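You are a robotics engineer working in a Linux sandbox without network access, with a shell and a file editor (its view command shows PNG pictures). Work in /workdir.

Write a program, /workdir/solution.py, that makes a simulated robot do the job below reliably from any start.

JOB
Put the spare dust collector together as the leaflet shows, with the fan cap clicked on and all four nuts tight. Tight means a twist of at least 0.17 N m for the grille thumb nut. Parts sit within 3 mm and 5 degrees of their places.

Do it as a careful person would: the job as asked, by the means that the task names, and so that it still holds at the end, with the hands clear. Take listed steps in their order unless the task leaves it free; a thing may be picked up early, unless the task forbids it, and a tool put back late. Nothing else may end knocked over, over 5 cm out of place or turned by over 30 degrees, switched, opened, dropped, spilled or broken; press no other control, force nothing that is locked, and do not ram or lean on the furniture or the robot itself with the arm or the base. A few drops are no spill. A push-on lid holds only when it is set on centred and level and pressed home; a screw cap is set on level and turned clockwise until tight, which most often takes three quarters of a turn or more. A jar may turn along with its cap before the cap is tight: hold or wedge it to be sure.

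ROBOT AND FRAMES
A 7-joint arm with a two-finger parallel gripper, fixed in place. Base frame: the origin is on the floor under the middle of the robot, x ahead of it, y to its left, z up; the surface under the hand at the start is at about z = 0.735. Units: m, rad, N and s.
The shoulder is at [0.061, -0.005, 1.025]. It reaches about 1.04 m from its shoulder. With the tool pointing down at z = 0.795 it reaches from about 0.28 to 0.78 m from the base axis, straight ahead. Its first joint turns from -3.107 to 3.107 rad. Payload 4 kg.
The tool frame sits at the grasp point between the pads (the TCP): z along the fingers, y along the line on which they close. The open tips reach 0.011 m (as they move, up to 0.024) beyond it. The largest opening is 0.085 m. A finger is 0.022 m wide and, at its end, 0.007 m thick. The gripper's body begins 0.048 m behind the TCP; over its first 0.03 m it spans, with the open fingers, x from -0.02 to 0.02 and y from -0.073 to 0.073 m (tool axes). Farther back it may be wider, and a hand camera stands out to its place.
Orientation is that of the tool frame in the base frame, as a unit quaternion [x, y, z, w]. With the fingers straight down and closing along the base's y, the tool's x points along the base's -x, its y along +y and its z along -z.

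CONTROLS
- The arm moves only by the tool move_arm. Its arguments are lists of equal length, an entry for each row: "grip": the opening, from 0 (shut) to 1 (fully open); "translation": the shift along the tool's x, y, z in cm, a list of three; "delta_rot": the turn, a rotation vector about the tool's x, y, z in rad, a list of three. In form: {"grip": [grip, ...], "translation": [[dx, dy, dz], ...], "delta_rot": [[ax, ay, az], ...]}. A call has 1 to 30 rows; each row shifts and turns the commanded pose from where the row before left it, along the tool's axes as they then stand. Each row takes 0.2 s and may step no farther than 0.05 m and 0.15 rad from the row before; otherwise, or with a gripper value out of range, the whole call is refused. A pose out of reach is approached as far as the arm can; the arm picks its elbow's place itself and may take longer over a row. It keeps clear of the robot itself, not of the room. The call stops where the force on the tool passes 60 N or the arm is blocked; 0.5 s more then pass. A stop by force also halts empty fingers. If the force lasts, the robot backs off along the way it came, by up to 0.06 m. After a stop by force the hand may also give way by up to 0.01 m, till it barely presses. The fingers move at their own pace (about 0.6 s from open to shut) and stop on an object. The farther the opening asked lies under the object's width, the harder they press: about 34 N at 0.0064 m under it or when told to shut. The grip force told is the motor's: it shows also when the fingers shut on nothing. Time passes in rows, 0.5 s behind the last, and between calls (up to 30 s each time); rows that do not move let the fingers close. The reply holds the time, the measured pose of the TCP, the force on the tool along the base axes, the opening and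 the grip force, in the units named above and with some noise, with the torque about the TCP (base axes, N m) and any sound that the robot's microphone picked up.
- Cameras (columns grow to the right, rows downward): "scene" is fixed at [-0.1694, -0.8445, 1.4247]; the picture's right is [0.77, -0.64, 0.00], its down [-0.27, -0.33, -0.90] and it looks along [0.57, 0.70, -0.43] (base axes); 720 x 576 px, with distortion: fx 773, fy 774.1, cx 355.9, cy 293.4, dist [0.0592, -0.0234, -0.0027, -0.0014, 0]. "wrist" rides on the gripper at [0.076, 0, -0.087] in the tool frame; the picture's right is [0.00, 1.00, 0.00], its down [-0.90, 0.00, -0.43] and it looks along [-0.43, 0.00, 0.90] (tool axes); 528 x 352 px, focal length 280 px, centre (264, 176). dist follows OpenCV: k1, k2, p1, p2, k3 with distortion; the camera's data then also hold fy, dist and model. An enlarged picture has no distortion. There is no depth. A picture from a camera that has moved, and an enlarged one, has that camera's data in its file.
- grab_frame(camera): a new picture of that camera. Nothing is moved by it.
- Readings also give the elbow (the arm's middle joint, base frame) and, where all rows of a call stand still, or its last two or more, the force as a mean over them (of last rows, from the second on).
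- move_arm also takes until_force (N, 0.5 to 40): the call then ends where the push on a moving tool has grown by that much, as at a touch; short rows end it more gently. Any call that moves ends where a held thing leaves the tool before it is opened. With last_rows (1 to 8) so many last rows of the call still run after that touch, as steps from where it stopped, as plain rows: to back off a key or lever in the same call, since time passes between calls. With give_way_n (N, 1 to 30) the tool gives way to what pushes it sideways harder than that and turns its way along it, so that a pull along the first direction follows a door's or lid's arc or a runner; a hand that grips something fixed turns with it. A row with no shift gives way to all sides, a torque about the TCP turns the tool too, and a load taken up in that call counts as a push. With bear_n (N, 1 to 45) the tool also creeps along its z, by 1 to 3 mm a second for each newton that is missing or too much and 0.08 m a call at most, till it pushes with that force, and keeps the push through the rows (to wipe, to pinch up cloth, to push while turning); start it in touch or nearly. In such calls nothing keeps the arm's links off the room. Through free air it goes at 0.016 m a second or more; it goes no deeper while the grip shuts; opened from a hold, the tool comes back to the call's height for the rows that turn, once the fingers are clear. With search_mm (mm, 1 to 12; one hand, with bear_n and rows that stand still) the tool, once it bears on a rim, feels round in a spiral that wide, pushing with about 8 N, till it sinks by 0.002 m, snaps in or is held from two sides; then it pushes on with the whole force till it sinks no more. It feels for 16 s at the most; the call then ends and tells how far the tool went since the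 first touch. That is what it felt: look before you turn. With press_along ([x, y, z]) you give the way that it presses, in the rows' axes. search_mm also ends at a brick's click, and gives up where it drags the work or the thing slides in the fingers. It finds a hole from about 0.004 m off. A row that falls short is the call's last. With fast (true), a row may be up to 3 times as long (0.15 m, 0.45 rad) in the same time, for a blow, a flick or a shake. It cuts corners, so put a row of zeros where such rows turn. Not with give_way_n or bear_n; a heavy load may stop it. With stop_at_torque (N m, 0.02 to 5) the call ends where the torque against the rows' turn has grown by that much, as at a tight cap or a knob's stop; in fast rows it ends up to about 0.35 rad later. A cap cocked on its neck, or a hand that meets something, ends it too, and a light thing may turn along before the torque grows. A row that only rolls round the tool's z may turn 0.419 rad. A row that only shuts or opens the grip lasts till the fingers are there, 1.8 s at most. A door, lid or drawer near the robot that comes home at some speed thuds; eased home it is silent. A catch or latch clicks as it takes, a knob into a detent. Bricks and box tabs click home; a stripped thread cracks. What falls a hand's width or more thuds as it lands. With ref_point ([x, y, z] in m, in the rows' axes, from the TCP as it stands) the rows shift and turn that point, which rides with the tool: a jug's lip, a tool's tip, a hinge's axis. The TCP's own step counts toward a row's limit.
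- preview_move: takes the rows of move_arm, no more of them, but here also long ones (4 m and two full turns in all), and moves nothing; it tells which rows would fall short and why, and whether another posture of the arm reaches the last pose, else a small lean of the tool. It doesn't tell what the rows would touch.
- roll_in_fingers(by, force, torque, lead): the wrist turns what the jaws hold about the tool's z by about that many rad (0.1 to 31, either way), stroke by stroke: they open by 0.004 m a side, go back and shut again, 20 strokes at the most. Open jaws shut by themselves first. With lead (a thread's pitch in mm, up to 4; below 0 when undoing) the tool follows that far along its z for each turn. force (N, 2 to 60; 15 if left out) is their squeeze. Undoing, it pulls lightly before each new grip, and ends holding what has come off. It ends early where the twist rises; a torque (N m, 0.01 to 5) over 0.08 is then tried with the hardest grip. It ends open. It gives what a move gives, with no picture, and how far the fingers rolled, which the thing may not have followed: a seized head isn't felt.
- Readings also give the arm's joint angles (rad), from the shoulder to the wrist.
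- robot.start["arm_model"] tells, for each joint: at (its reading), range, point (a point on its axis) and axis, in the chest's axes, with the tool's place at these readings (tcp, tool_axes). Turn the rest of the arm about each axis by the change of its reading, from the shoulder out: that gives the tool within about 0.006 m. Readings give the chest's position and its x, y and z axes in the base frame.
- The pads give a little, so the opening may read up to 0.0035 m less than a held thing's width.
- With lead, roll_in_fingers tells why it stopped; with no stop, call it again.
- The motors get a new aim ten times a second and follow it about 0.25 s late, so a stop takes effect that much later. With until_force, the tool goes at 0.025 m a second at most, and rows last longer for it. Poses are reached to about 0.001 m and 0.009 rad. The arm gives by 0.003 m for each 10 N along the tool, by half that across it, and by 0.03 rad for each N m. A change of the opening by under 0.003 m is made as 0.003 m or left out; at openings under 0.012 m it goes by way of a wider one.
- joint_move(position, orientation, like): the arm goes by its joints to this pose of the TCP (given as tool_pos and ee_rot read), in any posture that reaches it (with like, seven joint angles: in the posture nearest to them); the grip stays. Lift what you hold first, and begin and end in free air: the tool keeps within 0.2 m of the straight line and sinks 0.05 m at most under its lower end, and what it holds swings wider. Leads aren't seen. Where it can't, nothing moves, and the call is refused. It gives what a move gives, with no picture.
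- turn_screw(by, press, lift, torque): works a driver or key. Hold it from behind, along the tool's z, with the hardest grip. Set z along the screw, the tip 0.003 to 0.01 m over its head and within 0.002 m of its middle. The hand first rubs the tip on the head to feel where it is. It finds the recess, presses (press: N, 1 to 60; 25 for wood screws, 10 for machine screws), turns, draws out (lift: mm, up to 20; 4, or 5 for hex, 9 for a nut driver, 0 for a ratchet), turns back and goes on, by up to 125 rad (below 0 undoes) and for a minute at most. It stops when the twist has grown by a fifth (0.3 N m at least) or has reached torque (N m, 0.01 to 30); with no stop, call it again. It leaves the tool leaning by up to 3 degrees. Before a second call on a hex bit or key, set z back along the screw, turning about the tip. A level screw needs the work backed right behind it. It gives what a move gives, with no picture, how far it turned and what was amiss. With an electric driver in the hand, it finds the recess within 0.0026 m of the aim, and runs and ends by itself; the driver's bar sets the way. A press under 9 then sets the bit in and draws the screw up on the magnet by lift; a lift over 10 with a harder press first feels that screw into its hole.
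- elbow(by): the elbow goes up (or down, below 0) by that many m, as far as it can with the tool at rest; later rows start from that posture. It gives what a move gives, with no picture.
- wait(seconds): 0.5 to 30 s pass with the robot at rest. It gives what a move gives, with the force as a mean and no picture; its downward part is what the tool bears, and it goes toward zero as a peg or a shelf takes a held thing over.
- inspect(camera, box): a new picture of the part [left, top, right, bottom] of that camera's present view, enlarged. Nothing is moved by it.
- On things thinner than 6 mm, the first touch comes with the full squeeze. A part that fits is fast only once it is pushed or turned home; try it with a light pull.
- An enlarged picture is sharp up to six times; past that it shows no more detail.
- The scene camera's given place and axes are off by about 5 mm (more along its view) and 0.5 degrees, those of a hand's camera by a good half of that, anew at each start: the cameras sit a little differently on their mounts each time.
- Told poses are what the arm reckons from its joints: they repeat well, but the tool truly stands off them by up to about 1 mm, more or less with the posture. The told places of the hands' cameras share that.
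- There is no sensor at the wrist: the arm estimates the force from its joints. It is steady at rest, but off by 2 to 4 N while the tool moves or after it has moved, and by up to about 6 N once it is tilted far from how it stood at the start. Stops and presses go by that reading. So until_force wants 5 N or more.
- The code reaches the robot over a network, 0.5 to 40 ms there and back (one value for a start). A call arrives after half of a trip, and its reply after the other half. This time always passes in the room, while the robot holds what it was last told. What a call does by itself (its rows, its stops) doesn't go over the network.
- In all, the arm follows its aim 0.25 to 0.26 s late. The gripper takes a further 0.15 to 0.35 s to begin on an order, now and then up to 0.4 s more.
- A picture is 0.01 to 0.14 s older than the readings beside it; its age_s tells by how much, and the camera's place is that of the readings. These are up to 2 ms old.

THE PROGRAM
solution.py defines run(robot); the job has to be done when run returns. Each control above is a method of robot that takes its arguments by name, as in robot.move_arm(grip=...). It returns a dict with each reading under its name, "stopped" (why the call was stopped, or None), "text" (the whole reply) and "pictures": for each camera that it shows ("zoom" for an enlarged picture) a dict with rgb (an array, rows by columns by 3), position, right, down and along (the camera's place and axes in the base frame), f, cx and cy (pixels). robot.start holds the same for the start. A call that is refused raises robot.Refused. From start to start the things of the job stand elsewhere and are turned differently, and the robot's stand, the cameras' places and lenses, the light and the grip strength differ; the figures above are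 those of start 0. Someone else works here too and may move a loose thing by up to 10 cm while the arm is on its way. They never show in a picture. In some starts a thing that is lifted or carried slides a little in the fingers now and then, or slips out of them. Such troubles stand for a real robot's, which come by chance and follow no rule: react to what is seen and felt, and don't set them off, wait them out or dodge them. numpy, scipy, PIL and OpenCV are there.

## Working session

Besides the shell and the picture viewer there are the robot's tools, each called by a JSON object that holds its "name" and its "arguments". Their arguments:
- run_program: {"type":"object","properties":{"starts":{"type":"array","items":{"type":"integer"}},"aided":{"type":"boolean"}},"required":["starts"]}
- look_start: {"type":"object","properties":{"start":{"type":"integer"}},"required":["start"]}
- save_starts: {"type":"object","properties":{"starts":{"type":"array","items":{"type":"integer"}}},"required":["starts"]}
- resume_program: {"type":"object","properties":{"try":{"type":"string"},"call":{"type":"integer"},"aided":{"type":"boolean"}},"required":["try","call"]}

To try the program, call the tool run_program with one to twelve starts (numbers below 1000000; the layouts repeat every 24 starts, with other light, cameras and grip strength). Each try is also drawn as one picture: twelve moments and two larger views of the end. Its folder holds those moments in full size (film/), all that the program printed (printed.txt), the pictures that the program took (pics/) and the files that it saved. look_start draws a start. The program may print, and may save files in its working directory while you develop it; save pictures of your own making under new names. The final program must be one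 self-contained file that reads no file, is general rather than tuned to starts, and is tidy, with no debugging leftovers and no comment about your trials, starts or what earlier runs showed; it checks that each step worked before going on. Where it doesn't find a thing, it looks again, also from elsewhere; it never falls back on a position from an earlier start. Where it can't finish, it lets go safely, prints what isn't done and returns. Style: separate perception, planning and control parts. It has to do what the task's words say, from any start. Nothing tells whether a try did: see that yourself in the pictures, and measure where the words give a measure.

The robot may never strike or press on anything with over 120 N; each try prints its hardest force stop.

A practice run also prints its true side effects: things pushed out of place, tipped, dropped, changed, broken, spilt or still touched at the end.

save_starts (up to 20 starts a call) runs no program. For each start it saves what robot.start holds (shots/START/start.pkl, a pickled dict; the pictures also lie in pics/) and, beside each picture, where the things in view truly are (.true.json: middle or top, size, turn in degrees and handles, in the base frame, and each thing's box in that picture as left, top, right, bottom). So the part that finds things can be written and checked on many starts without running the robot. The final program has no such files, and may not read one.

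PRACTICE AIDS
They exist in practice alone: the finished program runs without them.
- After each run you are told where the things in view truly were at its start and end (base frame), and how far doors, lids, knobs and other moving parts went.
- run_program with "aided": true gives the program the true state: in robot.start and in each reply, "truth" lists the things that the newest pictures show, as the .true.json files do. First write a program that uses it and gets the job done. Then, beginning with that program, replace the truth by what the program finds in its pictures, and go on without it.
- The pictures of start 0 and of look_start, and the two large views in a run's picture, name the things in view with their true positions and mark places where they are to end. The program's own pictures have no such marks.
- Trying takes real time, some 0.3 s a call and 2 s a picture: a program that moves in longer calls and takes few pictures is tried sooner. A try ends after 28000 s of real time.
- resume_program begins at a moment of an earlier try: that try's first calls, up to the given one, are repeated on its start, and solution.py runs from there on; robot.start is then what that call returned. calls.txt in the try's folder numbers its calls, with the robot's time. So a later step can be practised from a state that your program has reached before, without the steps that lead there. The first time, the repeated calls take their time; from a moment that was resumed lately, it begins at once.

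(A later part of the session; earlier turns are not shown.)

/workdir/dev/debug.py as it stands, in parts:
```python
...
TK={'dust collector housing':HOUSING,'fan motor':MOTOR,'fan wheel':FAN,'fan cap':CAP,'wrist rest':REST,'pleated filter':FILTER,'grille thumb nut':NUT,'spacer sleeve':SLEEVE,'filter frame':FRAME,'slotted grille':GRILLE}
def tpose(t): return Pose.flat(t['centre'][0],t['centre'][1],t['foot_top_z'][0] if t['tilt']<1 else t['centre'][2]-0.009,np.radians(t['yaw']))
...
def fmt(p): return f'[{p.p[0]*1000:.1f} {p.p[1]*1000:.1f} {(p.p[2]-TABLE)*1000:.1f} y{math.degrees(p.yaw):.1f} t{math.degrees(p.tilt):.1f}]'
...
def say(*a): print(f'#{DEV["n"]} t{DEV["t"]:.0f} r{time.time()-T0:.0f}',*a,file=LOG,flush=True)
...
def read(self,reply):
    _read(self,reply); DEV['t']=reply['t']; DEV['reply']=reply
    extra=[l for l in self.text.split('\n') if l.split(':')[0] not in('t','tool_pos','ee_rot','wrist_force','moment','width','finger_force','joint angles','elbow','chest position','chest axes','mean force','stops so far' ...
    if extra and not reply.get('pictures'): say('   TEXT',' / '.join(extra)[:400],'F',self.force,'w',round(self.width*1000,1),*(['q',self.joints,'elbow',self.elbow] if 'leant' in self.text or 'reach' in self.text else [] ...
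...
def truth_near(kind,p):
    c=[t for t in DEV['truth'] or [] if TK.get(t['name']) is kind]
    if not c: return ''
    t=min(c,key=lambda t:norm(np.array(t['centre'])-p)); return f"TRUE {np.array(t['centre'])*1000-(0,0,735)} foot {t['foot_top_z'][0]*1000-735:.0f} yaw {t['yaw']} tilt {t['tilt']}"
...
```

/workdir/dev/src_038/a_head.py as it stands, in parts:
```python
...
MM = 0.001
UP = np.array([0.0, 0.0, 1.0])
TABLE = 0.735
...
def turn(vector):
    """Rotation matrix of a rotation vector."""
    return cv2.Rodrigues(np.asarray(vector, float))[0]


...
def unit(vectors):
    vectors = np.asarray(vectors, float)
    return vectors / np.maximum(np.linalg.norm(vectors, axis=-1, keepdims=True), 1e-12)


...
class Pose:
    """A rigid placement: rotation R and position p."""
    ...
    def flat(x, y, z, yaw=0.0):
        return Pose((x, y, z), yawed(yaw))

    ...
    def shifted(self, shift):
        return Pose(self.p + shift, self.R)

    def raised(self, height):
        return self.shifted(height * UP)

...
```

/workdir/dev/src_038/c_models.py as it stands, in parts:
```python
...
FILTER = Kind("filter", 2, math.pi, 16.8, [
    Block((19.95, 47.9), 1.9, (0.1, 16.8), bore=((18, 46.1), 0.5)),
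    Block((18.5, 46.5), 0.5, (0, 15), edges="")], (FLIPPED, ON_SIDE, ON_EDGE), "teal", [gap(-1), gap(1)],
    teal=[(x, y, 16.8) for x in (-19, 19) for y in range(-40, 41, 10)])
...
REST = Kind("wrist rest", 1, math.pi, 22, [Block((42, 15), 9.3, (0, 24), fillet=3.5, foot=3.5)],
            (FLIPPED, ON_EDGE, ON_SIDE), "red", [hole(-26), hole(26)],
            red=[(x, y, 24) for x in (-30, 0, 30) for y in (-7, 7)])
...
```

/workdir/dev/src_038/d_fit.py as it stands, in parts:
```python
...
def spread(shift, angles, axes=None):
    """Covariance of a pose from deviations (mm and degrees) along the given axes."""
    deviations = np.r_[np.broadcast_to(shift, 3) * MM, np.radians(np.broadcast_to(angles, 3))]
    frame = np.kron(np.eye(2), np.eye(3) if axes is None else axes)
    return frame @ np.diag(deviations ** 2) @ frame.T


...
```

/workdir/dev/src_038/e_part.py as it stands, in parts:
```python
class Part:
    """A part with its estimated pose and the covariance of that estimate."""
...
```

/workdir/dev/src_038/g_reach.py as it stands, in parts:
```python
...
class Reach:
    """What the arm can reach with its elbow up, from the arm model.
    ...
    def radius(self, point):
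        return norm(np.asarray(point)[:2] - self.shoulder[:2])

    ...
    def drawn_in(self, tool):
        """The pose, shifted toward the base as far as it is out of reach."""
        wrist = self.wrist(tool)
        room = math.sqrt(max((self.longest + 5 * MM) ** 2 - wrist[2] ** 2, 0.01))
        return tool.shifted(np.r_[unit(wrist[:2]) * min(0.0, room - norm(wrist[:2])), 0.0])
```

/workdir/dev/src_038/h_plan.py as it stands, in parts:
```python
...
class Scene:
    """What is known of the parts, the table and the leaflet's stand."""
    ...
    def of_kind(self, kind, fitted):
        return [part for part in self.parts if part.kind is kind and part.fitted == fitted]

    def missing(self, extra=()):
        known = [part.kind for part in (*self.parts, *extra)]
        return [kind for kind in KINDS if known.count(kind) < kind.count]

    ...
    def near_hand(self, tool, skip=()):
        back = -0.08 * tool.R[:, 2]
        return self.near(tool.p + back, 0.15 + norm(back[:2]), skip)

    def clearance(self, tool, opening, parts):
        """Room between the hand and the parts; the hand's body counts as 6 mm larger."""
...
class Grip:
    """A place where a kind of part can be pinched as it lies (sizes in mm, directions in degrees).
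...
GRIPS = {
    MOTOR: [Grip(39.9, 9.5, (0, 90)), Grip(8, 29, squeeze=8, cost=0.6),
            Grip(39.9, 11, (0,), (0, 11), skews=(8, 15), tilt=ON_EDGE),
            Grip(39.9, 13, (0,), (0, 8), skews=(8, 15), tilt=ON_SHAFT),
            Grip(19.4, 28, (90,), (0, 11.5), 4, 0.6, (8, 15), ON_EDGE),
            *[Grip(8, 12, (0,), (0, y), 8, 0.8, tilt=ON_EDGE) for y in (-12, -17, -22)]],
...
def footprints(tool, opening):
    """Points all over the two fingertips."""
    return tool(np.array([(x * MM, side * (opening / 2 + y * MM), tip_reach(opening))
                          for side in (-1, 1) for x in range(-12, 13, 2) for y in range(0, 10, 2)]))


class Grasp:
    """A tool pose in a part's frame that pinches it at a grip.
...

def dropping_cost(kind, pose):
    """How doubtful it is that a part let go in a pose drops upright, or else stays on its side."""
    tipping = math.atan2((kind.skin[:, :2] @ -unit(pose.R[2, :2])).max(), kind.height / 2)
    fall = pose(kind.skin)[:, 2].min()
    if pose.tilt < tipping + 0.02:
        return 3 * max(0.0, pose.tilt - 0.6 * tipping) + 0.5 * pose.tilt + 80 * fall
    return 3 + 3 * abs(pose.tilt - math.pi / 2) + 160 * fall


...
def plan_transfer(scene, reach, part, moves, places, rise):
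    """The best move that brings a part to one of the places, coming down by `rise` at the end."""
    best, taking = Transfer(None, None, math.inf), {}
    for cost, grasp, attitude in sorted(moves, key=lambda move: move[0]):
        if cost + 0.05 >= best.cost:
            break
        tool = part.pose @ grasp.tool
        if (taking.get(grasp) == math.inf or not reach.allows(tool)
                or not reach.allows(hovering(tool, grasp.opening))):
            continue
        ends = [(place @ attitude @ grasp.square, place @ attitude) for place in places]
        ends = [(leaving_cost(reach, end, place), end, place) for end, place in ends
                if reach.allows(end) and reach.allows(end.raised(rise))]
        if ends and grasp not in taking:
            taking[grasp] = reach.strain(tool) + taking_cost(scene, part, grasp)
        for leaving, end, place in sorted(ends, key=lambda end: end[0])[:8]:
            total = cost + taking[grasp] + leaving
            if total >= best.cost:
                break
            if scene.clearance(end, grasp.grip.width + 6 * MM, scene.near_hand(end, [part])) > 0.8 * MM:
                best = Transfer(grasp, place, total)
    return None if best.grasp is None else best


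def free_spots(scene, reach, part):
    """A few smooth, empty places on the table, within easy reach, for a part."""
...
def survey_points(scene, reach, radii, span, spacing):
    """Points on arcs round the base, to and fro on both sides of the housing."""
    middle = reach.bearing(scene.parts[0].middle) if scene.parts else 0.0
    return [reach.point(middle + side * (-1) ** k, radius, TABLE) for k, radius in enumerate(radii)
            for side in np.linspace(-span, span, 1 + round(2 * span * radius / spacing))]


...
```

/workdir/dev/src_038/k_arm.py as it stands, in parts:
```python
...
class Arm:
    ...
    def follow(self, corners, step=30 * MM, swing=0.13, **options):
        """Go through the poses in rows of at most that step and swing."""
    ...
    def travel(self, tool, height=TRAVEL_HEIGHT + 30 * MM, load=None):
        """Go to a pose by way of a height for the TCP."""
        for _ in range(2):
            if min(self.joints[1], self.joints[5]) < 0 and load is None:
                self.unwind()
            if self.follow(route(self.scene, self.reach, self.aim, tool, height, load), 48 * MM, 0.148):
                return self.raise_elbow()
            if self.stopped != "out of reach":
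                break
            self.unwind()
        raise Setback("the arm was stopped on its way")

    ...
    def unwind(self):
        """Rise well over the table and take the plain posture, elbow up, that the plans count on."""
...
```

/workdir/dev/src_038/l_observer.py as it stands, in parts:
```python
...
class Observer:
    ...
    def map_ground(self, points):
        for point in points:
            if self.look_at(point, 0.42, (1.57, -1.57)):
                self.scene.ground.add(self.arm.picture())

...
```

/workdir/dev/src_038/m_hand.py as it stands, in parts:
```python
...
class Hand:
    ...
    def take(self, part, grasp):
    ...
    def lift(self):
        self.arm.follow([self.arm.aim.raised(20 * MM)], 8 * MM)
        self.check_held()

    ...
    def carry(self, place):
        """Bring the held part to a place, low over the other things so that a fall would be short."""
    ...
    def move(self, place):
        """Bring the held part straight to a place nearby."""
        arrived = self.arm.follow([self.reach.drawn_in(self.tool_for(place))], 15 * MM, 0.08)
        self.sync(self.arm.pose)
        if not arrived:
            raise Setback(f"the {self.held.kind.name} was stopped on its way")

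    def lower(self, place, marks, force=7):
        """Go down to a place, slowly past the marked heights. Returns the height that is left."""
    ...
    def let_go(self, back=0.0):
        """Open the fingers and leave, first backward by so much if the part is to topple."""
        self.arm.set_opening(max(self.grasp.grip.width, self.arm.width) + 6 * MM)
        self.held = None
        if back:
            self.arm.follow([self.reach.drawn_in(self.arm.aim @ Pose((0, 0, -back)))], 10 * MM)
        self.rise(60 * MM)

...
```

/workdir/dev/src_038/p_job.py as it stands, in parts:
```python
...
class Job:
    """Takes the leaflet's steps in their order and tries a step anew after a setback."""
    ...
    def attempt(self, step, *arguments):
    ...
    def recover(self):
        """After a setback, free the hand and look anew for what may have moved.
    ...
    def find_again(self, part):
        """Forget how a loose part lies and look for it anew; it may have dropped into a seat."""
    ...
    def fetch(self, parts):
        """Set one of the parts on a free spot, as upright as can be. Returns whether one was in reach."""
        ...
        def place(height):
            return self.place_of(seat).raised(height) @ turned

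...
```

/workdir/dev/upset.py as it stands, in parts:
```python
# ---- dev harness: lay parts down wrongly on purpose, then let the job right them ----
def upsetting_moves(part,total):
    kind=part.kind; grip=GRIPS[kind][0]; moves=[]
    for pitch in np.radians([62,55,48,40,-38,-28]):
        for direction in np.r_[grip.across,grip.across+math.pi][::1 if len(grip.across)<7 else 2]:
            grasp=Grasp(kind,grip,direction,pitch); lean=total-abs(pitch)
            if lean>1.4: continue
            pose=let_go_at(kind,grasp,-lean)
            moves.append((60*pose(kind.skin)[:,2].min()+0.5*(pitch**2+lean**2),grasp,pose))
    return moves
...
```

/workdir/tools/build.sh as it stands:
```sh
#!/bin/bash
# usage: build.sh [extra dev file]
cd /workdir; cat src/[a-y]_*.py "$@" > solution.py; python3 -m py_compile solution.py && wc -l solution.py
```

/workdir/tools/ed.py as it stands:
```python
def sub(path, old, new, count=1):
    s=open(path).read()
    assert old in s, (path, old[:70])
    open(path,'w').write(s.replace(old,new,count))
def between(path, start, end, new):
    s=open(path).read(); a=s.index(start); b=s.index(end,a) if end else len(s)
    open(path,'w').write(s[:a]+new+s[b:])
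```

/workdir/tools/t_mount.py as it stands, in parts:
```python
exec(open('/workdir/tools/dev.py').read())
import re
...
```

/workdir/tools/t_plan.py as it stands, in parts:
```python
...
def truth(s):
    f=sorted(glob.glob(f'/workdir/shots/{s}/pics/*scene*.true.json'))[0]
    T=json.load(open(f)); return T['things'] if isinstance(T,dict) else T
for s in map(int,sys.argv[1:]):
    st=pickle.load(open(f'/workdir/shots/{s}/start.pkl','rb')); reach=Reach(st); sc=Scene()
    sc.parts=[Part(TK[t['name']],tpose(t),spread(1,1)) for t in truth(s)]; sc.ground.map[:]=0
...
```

```bash
cd /workdir && cat > /tmp/e.py <<'EOF'
exec(open('tools/ed.py').read())
sub('src/h_plan.py','''def dropping_cost(kind, pose):''','''def slid_out(tool):
    """The tool pose, moved level until a finger that is under the part has come out from there."""
    across = tool.R[:, 1]
    if abs(across[2]) < 0.4:
        return tool
    return tool.shifted(-22 * MM * np.sign(across[2]) * unit(across * (1, 1, 0))).raised(2 * MM)


def dropping_cost(kind, pose):''')
sub('src/h_plan.py','''            if scene.clearance(end, grasp.grip.width + 6 * MM, scene.near_hand(end, [part])) > 0.8 * MM:
''','''            if all(scene.clearance(pose, grasp.grip.width + 6 * MM, scene.near_hand(pose, [part])) > 0.8 * MM
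                   for pose in {end, slid_out(end)}):
''')
sub('src/m_hand.py','''            self.arm.follow([self.reach.drawn_in(self.arm.aim @ Pose((0, 0, -back)))], 10 * MM)
''','''            out = slid_out(self.arm.aim)
            self.arm.follow([self.reach.drawn_in(pose) for pose in (out, out @ Pose((0, 0, -back)))], 10 * MM)
''')
EOF
python3 /tmp/e.py && cat > dev/sideways.py <<'EOF'

# ---- dev harness: lay the rest and a filter on their narrow sides, then let the job right them ----
_slid=slid_out; MODE={'new':True}
def slid_out(tool): return _slid(tool) if MODE['new'] else tool
def sideways_moves(part):
    kind=part.kind; moves=[]
    grip=Grip(GRIPS[kind][0].width/MM,{REST:13,FILTER:9}[kind],np.degrees(GRIPS[kind][0].across))
    for direction in np.r_[grip.across,grip.across+math.pi]:
      for pitch in np.radians([0,15,-15,30,-28]):
        grasp=Grasp(kind,grip,direction,pitch)
        for lean in {REST:(1.25,1.15),FILTER:(1.4,1.36,1.3)}[kind]:
            for sign in (-1,1):
                pose=Pose(R=turn(sign*lean*unit(np.cross(grasp.square.R[:,1],UP))))
                tips=footprints(pose@grasp.square,grip.width+8*MM)
                pose=pose.shifted(-np.r_[pose(kind.middle)[:2],min(pose(kind.skin)[:,2].min(),tips[:,2].min()-2*MM)])
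                for up in (0,5,10,15,20,25,30):
                    moves.append((60*(pose(kind.skin)[:,2].min()+up*MM)+abs(pitch)-5*lean+8,grasp,pose.raised(up*MM)))
    return moves
def upset(job,part):
    MODE['new']=True
    for again in (0,1):
        tilt=part.pose; part.pose=part.pose@Pose(R=turn([0.5,0,0])); spots=free_spots(job.scene,job.reach,part)
        if not spots:
            job.observer.map_ground(survey_points(job.scene,job.reach,(0.42,0.6),1.0,0.22)); spots=free_spots(job.scene,job.reach,part)
        part.pose=tilt
        places=[Pose.flat(*spot,k*math.pi/6) for spot in spots for k in range(12)]
        T=plan_transfer(job.scene,job.reach,part,sideways_moves(part),places,60*MM)
        if T: break
        if again or not job.fetch([part]): say('UPSET impossible',part.kind.name,len(spots)); return False
    job.part=part; h=job.hand
    h.take(part,T.grasp); h.lift(); h.carry(T.place.raised(30*MM))
    h.move(T.place.raised(15*MM)); h.lower(T.place,[0.0]); h.let_go(2*part.kind.radius)
    say('UPSET',part.kind.name,fmt(T.place)); job.part=None
    return T.place
def harness(job):
    job.arm.unwind(); job.attempt(job.find_housing); job.attempt(job.find_parts)
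    for kind,new in ((REST,False),(FILTER,False),(REST,True),(FILTER,True)):
        parts=sorted(job.scene.of_kind(kind,False),key=lambda p:(not p.fallen,job.reach.radius(p.middle)))
        if not parts: continue
        part=parts[0]
        try:
            if not part.fallen:
                if not upset(job,part): continue
                job.find_again(part)
                if kind in job.scene.missing(): say('LOST',kind.name); continue
                part=job.scene.parts[-1]
            for k in range(4):
                if not part.fallen: break
                MODE['new']=new or k>0; before=math.degrees(part.pose.tilt)
                try: ok=job.fetch([part])
                except Setback as e:
                    job.recover(); ok='setback'
                if not ok or kind in job.scene.missing(): say('RESULT none',kind.name); break
                part=job.scene.parts[-1]
                say('RESULT',kind.name,'new' if MODE['new'] else 'old',ok,'%.0f -> %.0f'%(before,math.degrees(part.pose.tilt)),truth_near(kind,part.middle))
        except Setback as e:
            say('HARNESS setback',kind.name,e)
            with contextlib.suppress(Setback): job.recover()
def guarded(job):
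    try: harness(job)
    except Exception:
        import traceback; say('CRASH',traceback.format_exc())
Job.do=guarded
EOF
tools/build.sh dev/debug.py dev/sideways.py; cat tools/dev.py; cat > /tmp/t.py <<'EOF'
exec(open('/workdir/tools/dev.py').read())
src=open('/workdir/dev/sideways.py').read(); exec(src[:src.index('def upset')])
def truth(s):
    f=sorted(glob.glob(f'/workdir/shots/{s}/pics/*scene*.true.json'))[0]
    T=json.load(open(f)); return T['things'] if isinstance(T,dict) else T
for s in (13,8):
  st=pickle.load(open(f'/workdir/shots/{s}/start.pkl','rb')); reach=Reach(st); sc=Scene()
  sc.parts=[Part(TK[t['name']],tpose(t),spread(1,1)) for t in truth(s)]; sc.ground.map[:]=0
  sc.ground.known=[np.array(st['tool_pos']),*(p.middle for p in sc.parts)]
  for kind in (REST,FILTER):
    part=min(sc.of_kind(kind,False),key=lambda p:reach.radius(p.middle)); home=part.pose
    spots=free_spots(sc,reach,part); part.pose=Pose.flat(*spots[0],0.3)
    t0=time.time()
    T=plan_transfer(sc,reach,part,sideways_moves(part),[Pose.flat(*spot,k*math.pi/6) for spot in spots for k in range(12)],0.06)
    print(kind.name,T and (np.degrees(T.place.tilt),(T.place(kind.skin)[:,2].min()-TABLE)*1000,np.degrees(T.grasp.pitch)),time.time()-t0)
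    part.pose=home
EOF
export OMP_NUM_THREADS=1 OPENBLAS_NUM_THREADS=1; python3 /tmp/t.py
```

```text
2547 solution.py
import sys,pickle,json,os,glob,time
sys.path.insert(0,'/workdir/tools')
from mont import montage
for f in sorted(glob.glob('/workdir/src/[a-y]_*.py')): exec(compile(open(f).read(),f,'exec'))
np.set_printoptions(suppress=True,linewidth=200,precision=2)
TK={'dust collector housing':HOUSING,'fan motor':MOTOR,'fan wheel':FAN,'fan cap':CAP,'wrist rest':REST,'pleated filter':FILTER,'grille thumb nut':NUT,'spacer sleeve':SLEEVE,'filter frame':FRAME,'slotted grille':GRILLE}
def tpose(t): return Pose.flat(t['centre'][0],t['centre'][1],t['foot_top_z'][0] if t['tilt']<1 else t['centre'][2]-0.009,np.radians(t['yaw']))
def draw(view,items,scale=2,others=()):
    im=cv2.resize(view.image[...,::-1].astype(np.uint8),None,fx=scale,fy=scale,interpolation=cv2.INTER_CUBIC)
    for kind,pose in items:
        P,px,n,sh=model_edges(kind,pose,view,others)
        if len(P)==0: continue
        off,f=view.nearest_edges(px,n,2.0)
        for p,g,o in zip(px,f,off): cv2.circle(im,tuple(np.round((p+0.5)*scale*8-4).astype(int)),9,(0,200,0) if g and abs(o)<1.2 else (0,0,255),-1,cv2.LINE_AA,3)
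    return im
from PIL import Image
def load_view(run,n):
    d=pickle.load(open(f'{run}/v{n:03d}.pkl','rb')); pic=dict(d['pic']); pic['rgb']=np.array(Image.open(sorted(glob.glob(f'{run}/pics/*_zoom.png'),key=lambda f:int(os.path.basename(f).split('_')[0]))[view_numbers(run).index(n)]).convert('RGB'))
    v=View(pic,Pose(*d['mount']),d['width'],Pose(*d['seat'])); v.n=n; v.truth=d.get('truth'); return v
def view_numbers(run): return sorted(int(os.path.basename(f)[1:-4]) for f in glob.glob(f'{run}/v*.pkl'))
wrist rest (np.float64(65.89014644004466), np.float64(27.315123052569557), np.float64(0.0)) 2.9678969383239746
filter (np.float64(74.48451336700703), np.float64(40.86649247002172), np.float64(0.0)) 6.349502325057983
wrist rest (np.float64(65.89014644004466), np.float64(27.315123052569557), np.float64(0.0)) 2.0758306980133057
filter (np.float64(74.48451336700703), np.float64(40.86649247002172), np.float64(0.0)) 7.007963180541992
```

```bash
cd /workdir && python3 - <<'EOF'
exec(open('tools/ed.py').read())
sub('dev/sideways.py',"{REST:(1.25,1.15),FILTER:(1.4,1.36,1.3)}","{REST:(1.12,1.05),FILTER:(1.3,1.25)}")
sub('dev/sideways.py',"""            if not part.fallen:
                if not upset(job,part): continue
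                job.find_again(part)
                if kind in job.scene.missing(): say('LOST',kind.name); continue
                part=job.scene.parts[-1]
""","""            for _ in range(2):
                if part.fallen or not upset(job,part): break
                job.find_again(part)
                if kind in job.scene.missing(): break
                part=job.scene.parts[-1]
            if kind in job.scene.missing(): say('LOST',kind.name); continue
""")
EOF
tools/build.sh dev/debug.py dev/sideways.py; df -h /workdir | tail -1
```

```text
2548 solution.py
/dev/vda        252G  3.5G   78G   5% /
```

{"name": "run_program", "arguments": {"starts": [349,344,346,348,350,351,352,354], "aided": true}}

```text
start 349: the program ran to its end; ended at 610 s after 346 calls; force stops 0; side effects: none; picture: runs/039_start349/film.png
truly, at the start (base frame, m): dust collector housing middle [0.647, 0.129, 0.784], turned -1.0 degrees; fan motor middle [0.55, 0.358, 0.76], turned -90.0 degrees; fan wheel middle [0.679, 0.379, 0.747], turned -90.0 degrees; spacer sleeve middle [0.638, -0.028, 0.764], turned 68.0 degrees; spacer sleeve middle [0.633, -0.09, 0.764], turned -180.0 degrees; spacer sleeve middle [0.705, 0.251, 0.76], turned -25.0 degrees; spacer sleeve middle [0.628, -0.128, 0.764], turned -68.0 degrees; filter frame middle [0.695, 0.548, 0.75], turned -90.0 degrees; pleated filter middle [0.553, 0.55, 0.747], turned 0.0 degrees; pleated filter middle [0.567, -0.232, 0.747], turned -17.0 degrees; slotted grille middle [0.695, -0.248, 0.756], turned -90.0 degrees; wrist rest middle [0.763, 0.382, 0.751], turned -90.0 degrees; fan cap middle [0.445, 0.521, 0.74], turned -169.0 degrees; grille thumb nut middle [0.589, 0.011, 0.742],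 turned 12.0 degrees; grille thumb nut middle [0.676, -0.138, 0.746], turned -38.0 degrees; grille thumb nut middle [0.426, -0.025, 0.742], turned -128.0 degrees
truly, at the end (base frame, m): dust collector housing middle [0.647, 0.129, 0.784], turned -1.0 degrees; fan motor middle [0.55, 0.358, 0.76], turned -90.0 degrees; fan wheel middle [0.679, 0.379, 0.748], turned -90.0 degrees; spacer sleeve middle [0.638, -0.028, 0.764], turned 68.0 degrees; spacer sleeve middle [0.633, -0.09, 0.764], turned -180.0 degrees; spacer sleeve middle [0.705, 0.251, 0.76], turned -25.0 degrees; spacer sleeve middle [0.628, -0.128, 0.764], turned -68.0 degrees; filter frame middle [0.695, 0.548, 0.75], turned -90.0 degrees; pleated filter middle [0.553, 0.55, 0.747], turned 0.0 degrees; pleated filter middle [0.383, -0.191, 0.743], turned 35.0 degrees; slotted grille middle [0.695, -0.248, 0.756], turned -90.0 degrees; wrist rest middle [0.345, 0.471, 0.75], turned -151.0 degrees; fan cap middle [0.445, 0.521, 0.74], turned -169.0 degrees; grille thumb nut middle [0.589, 0.011, 0.742], turned 12.0 degrees; grille thumb nut middle [0.676, -0.138, 0.746], turned -38.0 degrees; grille thumb nut middle [0.426, -0.025, 0.742], turned -128.0 degrees
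Not done: motor, fan wheel, fan cap, spacer sleeve, spacer sleeve, spacer sleeve, spacer sleeve, filter frame, filter, filter, grille, thumb nut, thumb nut, thumb nut, thumb nut, wrist rest.

start 344: the program ran to its end; ended at 563 s after 309 calls; force stops 0; side effects: none; picture: runs/039_start344/film.png
truly, at the start (base frame, m): dust collector housing middle [0.55, -0.068, 0.784], turned 13.0 degrees; fan motor middle [0.518, 0.155, 0.76], turned 1.0 degrees; fan wheel middle [0.679, 0.179, 0.747], turned -90.0 degrees; spacer sleeve middle [0.785, -0.058, 0.76], turned -118.0 degrees; spacer sleeve middle [0.769, -0.325, 0.764], turned 155.0 degrees; spacer sleeve middle [0.729, -0.123, 0.76], turned -168.0 degrees; spacer sleeve middle [0.67, -0.334, 0.764], turned -1.0 degrees; filter frame middle [0.695, 0.348, 0.75], turned -90.0 degrees; pleated filter middle [0.561, 0.264, 0.747], turned -166.0 degrees; pleated filter middle [0.548, -0.487, 0.747], turned 67.0 degrees; slotted grille middle [0.765, -0.479, 0.756], turned 95.0 degrees; wrist rest middle [0.763, 0.182, 0.751], turned -90.0 degrees; fan cap middle [0.407, 0.151, 0.74], turned 24.0 degrees; grille thumb nut middle [0.593, -0.248, 0.746], turned -90.0 degrees; grille thumb nut middle [0.631, -0.306, 0.746], turned 24.0 degrees; grille thumb nut middle [0.547, -0.381, 0.746], turned -100.0 degrees
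truly, at the end (base frame, m): dust collector housing middle [0.55, -0.068, 0.784], turned 13.0 degrees; fan motor middle [0.518, 0.155, 0.76], turned 1.0 degrees; fan wheel middle [0.679, 0.179, 0.748], turned -90.0 degrees; spacer sleeve middle [0.785, -0.058, 0.76], turned -118.0 degrees; spacer sleeve middle [0.769, -0.325, 0.764], turned 155.0 degrees; spacer sleeve middle [0.729, -0.123, 0.76], turned -168.0 degrees; spacer sleeve middle [0.67, -0.334, 0.764], turned -1.0 degrees; filter frame middle [0.695, 0.348, 0.75], turned -90.0 degrees; pleated filter middle [0.39, 0.284, 0.743], turned 163.0 degrees; pleated filter middle [0.548, -0.487, 0.747], turned 67.0 degrees; slotted grille middle [0.765, -0.479, 0.756], turned 95.0 degrees; wrist rest middle [0.348, -0.258, 0.747], turned 80.0 degrees; fan cap middle [0.407, 0.151, 0.74], turned 24.0 degrees; grille thumb nut middle [0.593, -0.248, 0.746], turned -90.0 degrees; grille thumb nut middle [0.631, -0.306, 0.746], turned 24.0 degrees; grille thumb nut middle [0.547, -0.381, 0.746], turned -100.0 degrees
Not done: motor, fan wheel, fan cap, spacer sleeve, spacer sleeve, spacer sleeve, spacer sleeve, filter frame, filter, filter, grille, thumb nut, thumb nut, thumb nut, thumb nut, wrist rest.

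start 346: the program ran to its end; ended at 590 s after 358 calls; force stops 0; side effects: none; picture: runs/039_start346/film.png
truly, at the start (base frame, m): dust collector housing middle [0.588, 0.104, 0.784], turned -42.0 degrees; fan motor middle [0.583, 0.424, 0.76], turned -92.0 degrees; fan wheel middle [0.717, 0.332, 0.748], turned -92.0 degrees; spacer sleeve middle [0.766, 0.069, 0.76], turned 163.0 degrees; spacer sleeve middle [0.738, -0.133, 0.764], turned 63.0 degrees; spacer sleeve middle [0.738, -0.001, 0.76], turned -39.0 degrees; spacer sleeve middle [0.666, -0.134, 0.764], turned -80.0 degrees; filter frame middle [0.738, 0.5, 0.75], turned -92.0 degrees; pleated filter middle [0.586, 0.546, 0.747], turned 147.0 degrees; pleated filter middle [0.603, -0.315, 0.747], turned 0.0 degrees; slotted grille middle [0.752, -0.254, 0.756], turned -97.0 degrees; wrist rest middle [0.8, 0.332, 0.751], turned -92.0 degrees; fan cap middle [0.516, 0.331, 0.74], turned 161.0 degrees; grille thumb nut middle [0.643, -0.098, 0.746], turned -90.0 degrees; grille thumb nut middle [0.629, -0.195, 0.746], turned -19.0 degrees; grille thumb nut middle [0.594, -0.074, 0.746], turned -22.0 degrees
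truly, at the end (base frame, m): dust collector housing middle [0.588, 0.104, 0.784], turned -42.0 degrees; fan motor middle [0.583, 0.424, 0.76], turned -92.0 degrees; fan wheel middle [0.717, 0.332, 0.748], turned -92.0 degrees; spacer sleeve middle [0.766, 0.069, 0.76], turned 163.0 degrees; spacer sleeve middle [0.738, -0.133, 0.764], turned 63.0 degrees; spacer sleeve middle [0.738, -0.001, 0.76], turned -39.0 degrees; spacer sleeve middle [0.666, -0.134, 0.764], turned -80.0 degrees; filter frame middle [0.738, 0.5, 0.75], turned -92.0 degrees; pleated filter middle [0.587, 0.546, 0.747], turned 147.0 degrees; pleated filter middle [0.383, -0.248, 0.743], turned 40.0 degrees; slotted grille middle [0.752, -0.254, 0.756], turned -97.0 degrees; wrist rest middle [0.352, 0.533, 0.747], turned -149.0 degrees; fan cap middle [0.516, 0.331, 0.74], turned 161.0 degrees; grille thumb nut middle [0.643, -0.098, 0.746], turned -90.0 degrees; grille thumb nut middle [0.629, -0.195, 0.746], turned -19.0 degrees; grille thumb nut middle [0.594, -0.074, 0.746], turned -22.0 degrees
Not done: motor, fan wheel, fan cap, spacer sleeve, spacer sleeve, spacer sleeve, spacer sleeve, filter frame, filter, filter, grille, thumb nut, thumb nut, thumb nut, thumb nut, wrist rest.

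start 348: the program ran to its end; ended at 537 s after 289 calls; force stops 0; side effects: none; picture: runs/039_start348/film.png
truly, at the start (base frame, m): dust collector housing middle [0.62, 0.219, 0.784], turned 20.0 degrees; fan motor middle [0.382, 0.565, 0.757], turned 15.0 degrees; fan wheel middle [0.634, 0.426, 0.747], turned 83.0 degrees; spacer sleeve middle [0.778, 0.065, 0.76], turned 123.0 degrees; spacer sleeve middle [0.586, 0.012, 0.764], turned -60.0 degrees; spacer sleeve middle [0.756, 0.141, 0.76], turned 33.0 degrees; spacer sleeve middle [0.757, -0.059, 0.764], turned -139.0 degrees; filter frame middle [0.695, 0.598, 0.75], turned -90.0 degrees; pleated filter middle [0.567, 0.644, 0.747], turned 9.0 degrees; pleated filter middle [0.551, -0.25, 0.747], turned -11.0 degrees; slotted grille middle [0.781, -0.228, 0.754], turned 67.0 degrees; wrist rest middle [0.763, 0.432, 0.751], turned -90.0 degrees; fan cap middle [0.362, 0.366, 0.74], turned -163.0 degrees; grille thumb nut middle [0.534, 0.062, 0.742], turned 94.0 degrees; grille thumb nut middle [0.578, -0.037, 0.746], turned -155.0 degrees; grille thumb nut middle [0.416, -0.201, 0.742], turned 123.0 degrees
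truly, at the end (base frame, m): dust collector housing middle [0.62, 0.219, 0.784], turned 20.0 degrees; fan motor middle [0.382, 0.565, 0.757], turned 15.0 degrees; fan wheel middle [0.634, 0.426, 0.747], turned 83.0 degrees; spacer sleeve middle [0.778, 0.065, 0.76], turned 123.0 degrees; spacer sleeve middle [0.586, 0.012, 0.764], turned -60.0 degrees; spacer sleeve middle [0.756, 0.141, 0.76], turned 33.0 degrees; spacer sleeve middle [0.757, -0.059, 0.764], turned -139.0 degrees; filter frame middle [0.695, 0.598, 0.75], turned -90.0 degrees; pleated filter middle [0.567, 0.644, 0.747], turned 9.0 degrees; pleated filter middle [0.3, 0.457, 0.743], turned 176.0 degrees; slotted grille middle [0.781, -0.228, 0.754], turned 67.0 degrees; wrist rest middle [0.347, 0.186, 0.747], turned -65.0 degrees; fan cap middle [0.362, 0.366, 0.74], turned -163.0 degrees; grille thumb nut middle [0.534, 0.062, 0.742], turned 94.0 degrees; grille thumb nut middle [0.578, -0.037, 0.746], turned -155.0 degrees; grille thumb nut middle [0.416, -0.201, 0.742], turned 123.0 degrees
Not done: motor, fan wheel, fan cap, spacer sleeve, spacer sleeve, spacer sleeve, spacer sleeve, filter frame, filter, filter, grille, thumb nut, thumb nut, thumb nut, thumb nut, wrist rest.

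start 350: the program ran to its end; ended at 561 s after 310 calls; force stops 0; side effects: none; picture: runs/039_start350/film.png
truly, at the start (base frame, m): dust collector housing middle [0.596, 0.111, 0.784], turned -174.0 degrees; fan motor middle [0.556, 0.378, 0.76], turned 156.0 degrees; fan wheel middle [0.679, 0.329, 0.747], turned -90.0 degrees; spacer sleeve middle [0.73, 0.111, 0.76], turned 142.0 degrees; spacer sleeve middle [0.768, -0.151, 0.764], turned -176.0 degrees; spacer sleeve middle [0.757, -0.012, 0.76], turned -162.0 degrees; spacer sleeve middle [0.662, -0.189, 0.764], turned -118.0 degrees; filter frame middle [0.695, 0.498, 0.75], turned -90.0 degrees; pleated filter middle [0.553, 0.5, 0.747], turned 0.0 degrees; pleated filter middle [0.56, -0.239, 0.747], turned 8.0 degrees; slotted grille middle [0.725, -0.316, 0.756], turned -8.0 degrees; wrist rest middle [0.763, 0.332, 0.751], turned -90.0 degrees; fan cap middle [0.398, 0.381, 0.74], turned 131.0 degrees; grille thumb nut middle [0.626, -0.159, 0.746], turned -95.0 degrees; grille thumb nut middle [0.705, -0.132, 0.746], turned -105.0 degrees; grille thumb nut middle [0.498, -0.323, 0.746], turned -133.0 degrees
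truly, at the end (base frame, m): dust collector housing middle [0.596, 0.111, 0.784], turned -174.0 degrees; fan motor middle [0.556, 0.378, 0.76], turned 156.0 degrees; fan wheel middle [0.679, 0.329, 0.748], turned -90.0 degrees; spacer sleeve middle [0.73, 0.111, 0.76], turned 142.0 degrees; spacer sleeve middle [0.768, -0.151, 0.764], turned -176.0 degrees; spacer sleeve middle [0.757, -0.012, 0.76], turned -162.0 degrees; spacer sleeve middle [0.662, -0.189, 0.764], turned -118.0 degrees; filter frame middle [0.695, 0.498, 0.75], turned -90.0 degrees; pleated filter middle [0.553, 0.5, 0.747], turned 0.0 degrees; pleated filter middle [0.391, -0.19, 0.743], turned 29.0 degrees; slotted grille middle [0.725, -0.316, 0.756], turned -8.0 degrees; wrist rest middle [0.336, 0.496, 0.747], turned -148.0 degrees; fan cap middle [0.398, 0.381, 0.74], turned 131.0 degrees; grille thumb nut middle [0.626, -0.159, 0.746], turned -95.0 degrees; grille thumb nut middle [0.705, -0.132, 0.746], turned -105.0 degrees; grille thumb nut middle [0.498, -0.323, 0.746], turned -133.0 degrees
Not done: motor, fan wheel, fan cap, spacer sleeve, spacer sleeve, spacer sleeve, spacer sleeve, filter frame, filter, filter, grille, thumb nut, thumb nut, thumb nut, thumb nut, wrist rest.

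start 351: the program ran to its end; ended at 530 s after 296 calls; force stops 0; side effects: none; picture: runs/039_start351/film.png
truly, at the start (base frame, m): dust collector housing middle [0.538, 0.157, 0.784], turned 132.0 degrees; fan motor middle [0.55, 0.526, 0.76], turned -94.0 degrees; fan wheel middle [0.655, 0.396, 0.748], turned -172.0 degrees; spacer sleeve middle [0.734, 0.178, 0.76], turned 70.0 degrees; spacer sleeve middle [0.631, -0.142, 0.764], turned -99.0 degrees; spacer sleeve middle [0.681, 0.262, 0.76], turned 88.0 degrees; spacer sleeve middle [0.694, -0.088, 0.764], turned -153.0 degrees; filter frame middle [0.695, 0.548, 0.75], turned -90.0 degrees; pleated filter middle [0.386, 0.335, 0.743], turned 140.0 degrees; pleated filter middle [0.545, -0.307, 0.747], turned 125.0 degrees; slotted grille middle [0.695, -0.248, 0.756], turned -90.0 degrees; wrist rest middle [0.763, 0.382, 0.751], turned -90.0 degrees; fan cap middle [0.543, 0.45, 0.744], turned 70.0 degrees; grille thumb nut middle [0.576, -0.127, 0.746], turned -95.0 degrees; grille thumb nut middle [0.766, -0.124, 0.746], turned -30.0 degrees; grille thumb nut middle [0.421, -0.014, 0.742], turned 45.0 degrees
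truly, at the end (base frame, m): dust collector housing middle [0.538, 0.157, 0.784], turned 132.0 degrees; fan motor middle [0.55, 0.526, 0.76], turned -94.0 degrees; fan wheel middle [0.655, 0.396, 0.748], turned -172.0 degrees; spacer sleeve middle [0.734, 0.178, 0.76], turned 70.0 degrees; spacer sleeve middle [0.631, -0.142, 0.764], turned -99.0 degrees; spacer sleeve middle [0.681, 0.262, 0.76], turned 88.0 degrees; spacer sleeve middle [0.694, -0.088, 0.764], turned -153.0 degrees; filter frame middle [0.695, 0.548, 0.75], turned -90.0 degrees; pleated filter middle [0.37, -0.205, 0.743], turned 102.0 degrees; pleated filter middle [0.545, -0.307, 0.747], turned 125.0 degrees; slotted grille middle [0.695, -0.248, 0.756], turned -90.0 degrees; wrist rest middle [0.327, 0.545, 0.747], turned -150.0 degrees; fan cap middle [0.543, 0.45, 0.744], turned 70.0 degrees; grille thumb nut middle [0.576, -0.127, 0.746], turned -95.0 degrees; grille thumb nut middle [0.766, -0.124, 0.746], turned -30.0 degrees; grille thumb nut middle [0.421, -0.014, 0.742], turned 45.0 degrees
Not done: motor, fan wheel, fan cap, spacer sleeve, spacer sleeve, spacer sleeve, spacer sleeve, filter frame, filter, filter, grille, thumb nut, thumb nut, thumb nut, thumb nut, wrist rest.

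start 352: the program ran to its end; ended at 551 s after 314 calls; force stops 0; side effects: none; picture: runs/039_start352/film.png
truly, at the start (base frame, m): dust collector housing middle [0.551, 0.261, 0.784], turned -38.0 degrees; fan motor middle [0.361, 0.442, 0.757], turned 112.0 degrees; fan wheel middle [0.679, 0.479, 0.747], turned -90.0 degrees; spacer sleeve middle [0.749, 0.219, 0.76], turned 6.0 degrees; spacer sleeve middle [0.586, 0.055, 0.764], turned -13.0 degrees; spacer sleeve middle [0.663, 0.036, 0.764], turned 39.0 degrees; spacer sleeve middle [0.691, -0.024, 0.764], turned -12.0 degrees; filter frame middle [0.626, 0.636, 0.75], turned 0.0 degrees; pleated filter middle [0.354, 0.604, 0.743], turned -155.0 degrees; pleated filter middle [0.542, -0.103, 0.747], turned 1.0 degrees; slotted grille middle [0.695, -0.148, 0.756], turned -90.0 degrees; wrist rest middle [0.763, 0.482, 0.751], turned -90.0 degrees; fan cap middle [0.509, 0.438, 0.744], turned 100.0 degrees; grille thumb nut middle [0.764, 0.008, 0.746], turned 20.0 degrees; grille thumb nut middle [0.587, 0.01, 0.746], turned 61.0 degrees; grille thumb nut middle [0.46, 0.073, 0.742], turned -24.0 degrees
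truly, at the end (base frame, m): dust collector housing middle [0.551, 0.261, 0.784], turned -38.0 degrees; fan motor middle [0.361, 0.442, 0.757], turned 112.0 degrees; fan wheel middle [0.679, 0.479, 0.747], turned -90.0 degrees; spacer sleeve middle [0.749, 0.219, 0.76], turned 6.0 degrees; spacer sleeve middle [0.586, 0.055, 0.764], turned -13.0 degrees; spacer sleeve middle [0.663, 0.036, 0.764], turned 39.0 degrees; spacer sleeve middle [0.691, -0.024, 0.764], turned -12.0 degrees; filter frame middle [0.626, 0.636, 0.75], turned 0.0 degrees; pleated filter middle [0.354, 0.604, 0.743], turned -155.0 degrees; pleated filter middle [0.381, -0.147, 0.743], turned 29.0 degrees; slotted grille middle [0.695, -0.148, 0.756], turned -90.0 degrees; wrist rest middle [0.275, 0.261, 0.747], turned -12.0 degrees; fan cap middle [0.509, 0.438, 0.744], turned 100.0 degrees; grille thumb nut middle [0.764, 0.008, 0.746], turned 20.0 degrees; grille thumb nut middle [0.587, 0.01, 0.746], turned 61.0 degrees; grille thumb nut middle [0.46, 0.073, 0.742], turned -24.0 degrees
Not done: motor, fan wheel, fan cap, spacer sleeve, spacer sleeve, spacer sleeve, spacer sleeve, filter frame, filter, filter, grille, thumb nut, thumb nut, thumb nut, thumb nut, wrist rest.

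start 354: the program ran to its end; ended at 527 s after 288 calls; force stops 0; side effects: none; picture: runs/039_start354/film.png
truly, at the start (base frame, m): dust collector housing middle [0.709, 0.129, 0.784], turned 164.0 degrees; fan motor middle [0.562, 0.399, 0.76], turned 112.0 degrees; fan wheel middle [0.682, 0.373, 0.748], turned 104.0 degrees; spacer sleeve middle [0.705, -0.02, 0.764], turned -174.0 degrees; spacer sleeve middle [0.673, -0.258, 0.764], turned 68.0 degrees; spacer sleeve middle [0.806, -0.024, 0.764], turned -142.0 degrees; spacer sleeve middle [0.577, 0.015, 0.76], turned -177.0 degrees; filter frame middle [0.716, 0.535, 0.75], turned -86.0 degrees; pleated filter middle [0.575, 0.528, 0.747], turned 4.0 degrees; pleated filter middle [0.591, -0.226, 0.747], turned 154.0 degrees; slotted grille middle [0.788, -0.219, 0.756], turned 87.0 degrees; wrist rest middle [0.795, 0.374, 0.751], turned -86.0 degrees; fan cap middle [0.598, 0.449, 0.744], turned 97.0 degrees; grille thumb nut middle [0.643, -0.048, 0.746], turned -90.0 degrees; grille thumb nut middle [0.643, -0.106, 0.746], turned -90.0 degrees; grille thumb nut middle [0.57, -0.035, 0.746], turned -144.0 degrees
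truly, at the end (base frame, m): dust collector housing middle [0.709, 0.129, 0.784], turned 164.0 degrees; fan motor middle [0.562, 0.399, 0.76], turned 112.0 degrees; fan wheel middle [0.682, 0.373, 0.748], turned 104.0 degrees; spacer sleeve middle [0.705, -0.02, 0.764], turned -174.0 degrees; spacer sleeve middle [0.673, -0.258, 0.764], turned 68.0 degrees; spacer sleeve middle [0.806, -0.024, 0.764], turned -142.0 degrees; spacer sleeve middle [0.577, 0.015, 0.76], turned -177.0 degrees; filter frame middle [0.716, 0.535, 0.75], turned -86.0 degrees; pleated filter middle [0.575, 0.528, 0.747], turned 4.0 degrees; pleated filter middle [0.407, -0.201, 0.743], turned 46.0 degrees; slotted grille middle [0.788, -0.219, 0.756], turned 87.0 degrees; wrist rest middle [0.46, 0.221, 0.747], turned -161.0 degrees; fan cap middle [0.598, 0.449, 0.744], turned 97.0 degrees; grille thumb nut middle [0.643, -0.048, 0.746], turned -90.0 degrees; grille thumb nut middle [0.643, -0.106, 0.746], turned -90.0 degrees; grille thumb nut middle [0.57, -0.035, 0.746], turned -144.0 degrees
Not done: motor, fan wheel, fan cap, spacer sleeve, spacer sleeve, spacer sleeve, spacer sleeve, filter frame, filter, filter, grille, thumb nut, thumb nut, thumb nut, thumb nut, wrist rest.
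```

```bash
cd /workdir && for d in runs/039_*; do echo $d; grep -hE "RESULT|UPSET|CRASH|HARNESS|LOST|SETBACK" $d/log.txt | sed 's/ r[0-9]* / /; s/  */ /g' | cut -c1-120; done
```

```text
runs/039_start344
#77 t138 UPSET wrist rest [355.6 -257.9 33.6 y-90.0 t60.2]
#107 t191 UPSET wrist rest [355.6 -257.9 33.6 y90.0 t60.2]
#139 t256 UPSET filter [389.7 287.2 54.1 y-30.0 t71.6]
#169 t304 UPSET filter [389.7 287.2 54.1 y150.0 t71.6]
#199 t360 UPSET wrist rest [355.6 -257.9 33.6 y-90.0 t60.2]
#229 t415 UPSET wrist rest [355.6 -257.9 33.6 y90.0 t60.2]
#261 t478 UPSET filter [389.7 287.2 54.1 y150.0 t71.6]
#291 t532 UPSET filter [389.7 287.2 54.1 y150.0 t71.6]
runs/039_start346
#143 t217 UPSET wrist rest [362.0 454.4 33.6 y90.0 t60.2]
#171 t265 UPSET wrist rest [353.1 529.4 33.6 y30.0 t60.2]
#200 t319 UPSET filter [387.3 -258.2 54.1 y30.0 t71.6]
#230 t367 UPSET filter [387.3 -258.2 54.1 y30.0 t71.6]
#260 t421 UPSET wrist rest [353.1 529.4 33.6 y30.0 t60.2]
#287 t467 UPSET wrist rest [353.1 529.4 33.6 y30.0 t60.2]
#315 t519 UPSET filter [446.4 -255.8 54.1 y30.0 t71.6]
#342 t564 UPSET filter [387.3 -258.2 54.1 y30.0 t71.6]
runs/039_start348
#79 t149 UPSET wrist rest [351.9 194.1 33.6 y-30.0 t60.2]
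#105 t193 HARNESS setback wrist rest the arm was stopped on its way
#136 t256 UPSET filter [303.8 463.3 54.1 y0.0 t71.6]
#164 t304 UPSET filter [303.8 463.3 54.1 y180.0 t71.6]
#192 t360 UPSET wrist rest [351.9 194.1 33.6 y-30.0 t60.2]
#217 t407 HARNESS setback wrist rest the arm was stopped on its way
#247 t464 UPSET filter [303.8 463.3 54.1 y180.0 t71.6]
#274 t512 UPSET filter [303.8 463.3 54.1 y180.0 t71.6]
runs/039_start349
#73 t140 HARNESS setback wrist rest the arm was stopped on its way
#102 t191 UPSET filter [386.6 -186.1 54.1 y-150.0 t71.6]
#132 t240 UPSET filter [386.6 -186.1 54.1 y30.0 t71.6]
#163 t291 UPSET wrist rest [363.6 367.1 33.6 y30.0 t60.2]
#203 t366 RESULT wrist rest new True 89 -> 89 TRUE [350. 467. 15.] foot 0 yaw -151.0 tilt 90
#229 t410 RESULT wrist rest new True 89 -> 89 TRUE [342. 468. 15.] foot 0 yaw -144.0 tilt 90
#255 t454 RESULT wrist rest new True 89 -> 89 TRUE [351. 469. 15.] foot 0 yaw -145.0 tilt 90
#282 t500 RESULT wrist rest new True 89 -> 89 TRUE [345. 471. 15.] foot 0 yaw -151.0 tilt 90
#297 t530 UPSET filter [386.6 -186.1 54.1 y30.0 t71.6]
#328 t581 UPSET filter [386.6 -186.1 54.1 y30.0 t71.6]
runs/039_start350
#75 t141 UPSET wrist rest [272.5 436.6 33.6 y30.0 t60.2]
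#90 t167 take SETBACK the wrist rest is not where it was
#90 t167 HARNESS setback wrist rest the wrist rest is not where it was
#145 t267 UPSET filter [386.6 -186.4 54.1 y30.0 t71.6]
#175 t319 UPSET filter [386.6 -186.4 54.1 y30.0 t71.6]
#207 t380 UPSET wrist rest [333.4 494.5 33.6 y30.0 t60.2]
#234 t427 UPSET wrist rest [333.4 494.5 33.6 y-150.0 t60.2]
#262 t480 UPSET filter [386.6 -186.4 54.1 y-150.0 t71.6]
#292 t530 UPSET filter [386.6 -186.4 54.1 y30.0 t71.6]
runs/039_start351
#75 t138 UPSET wrist rest [327.1 543.7 33.6 y30.0 t60.2]
#102 t187 UPSET wrist rest [327.1 543.7 33.6 y30.0 t60.2]
#130 t236 UPSET filter [373.7 -206.6 54.1 y90.0 t71.6]
#160 t290 UPSET filter [373.7 -206.6 54.1 y90.0 t71.6]
#191 t347 UPSET wrist rest [327.1 543.7 33.6 y30.0 t60.2]
#219 t392 UPSET wrist rest [327.1 543.7 33.6 y30.0 t60.2]
#247 t445 UPSET filter [373.7 -206.6 54.1 y90.0 t71.6]
#278 t500 UPSET filter [373.7 -206.6 54.1 y90.0 t71.6]
runs/039_start352
#85 t161 UPSET wrist rest [283.7 271.6 33.6 y180.0 t60.2]
#115 t212 UPSET wrist rest [283.7 271.6 33.6 y180.0 t60.2]
#146 t271 UPSET filter [384.6 -144.2 54.1 y30.0 t71.6]
#176 t316 UPSET filter [384.6 -144.2 54.1 y-150.0 t71.6]
#206 t367 UPSET wrist rest [283.7 271.6 33.6 y180.0 t60.2]
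#236 t420 UPSET wrist rest [283.7 271.6 33.6 y0.0 t60.2]
#266 t476 UPSET filter [384.6 -144.2 54.1 y30.0 t71.6]
#296 t524 UPSET filter [384.6 -144.2 54.1 y30.0 t71.6]
runs/039_start354
#80 t166 UPSET wrist rest [308.8 507.9 33.6 y30.0 t60.2]
#98 t195 take SETBACK the wrist rest is not between the fingers
#98 t195 HARNESS setback wrist rest the wrist rest is not between the fingers
#149 t286 HARNESS setback filter the arm was stopped on its way
#179 t345 UPSET wrist rest [452.2 229.8 33.6 y0.0 t60.2]
#209 t397 UPSET wrist rest [452.2 229.8 33.6 y0.0 t60.2]
#240 t455 UPSET filter [404.1 -196.0 54.1 y-150.0 t71.6]
#270 t501 UPSET filter [404.1 -196.0 54.1 y30.0 t71.6]
```

```bash
cd /workdir && grep -n "" runs/039_start349/log.txt | sed -n '/#178 /,/#203 /p' | sed 's/  */ /g' | cut -c1-220; sed -n '180,190p' runs/039_start349/calls.txt | cut -c1-600; grep -B8 "stopped on its way" runs/039_start349/log.txt runs/039_start348/log.txt | cut -c1-330 | grep TEXT
```

```text
180 329.1 s move_arm
181 330.2 s move_arm
182 330.2 s inspect
183 334.1 s move_arm
184 334.1 s inspect
185 335.2 s move_arm
186 337.5 s move_arm
187 338.6 s move_arm
188 341.6 s move_arm
189 342.9 s move_arm
190 344.0 s move_arm
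runs/039_start349/log.txt-#73 t140 r219    TEXT stopped in row 15: the held thing left the tool; the commanded pose is now the measured one F [-0.8  0.8 -0.4] w 27.2
runs/039_start348/log.txt-#105 t193 r296    TEXT stopped in row 4: the held thing left the tool; the commanded pose is now the measured one F [-0.4 -0.9  0.2] w 27.2
runs/039_start348/log.txt-#217 t407 r592    TEXT stopped in row 4: the held thing left the tool; the commanded pose is now the measured one F [-0.1  0.9 -0.2] w 27.2
```

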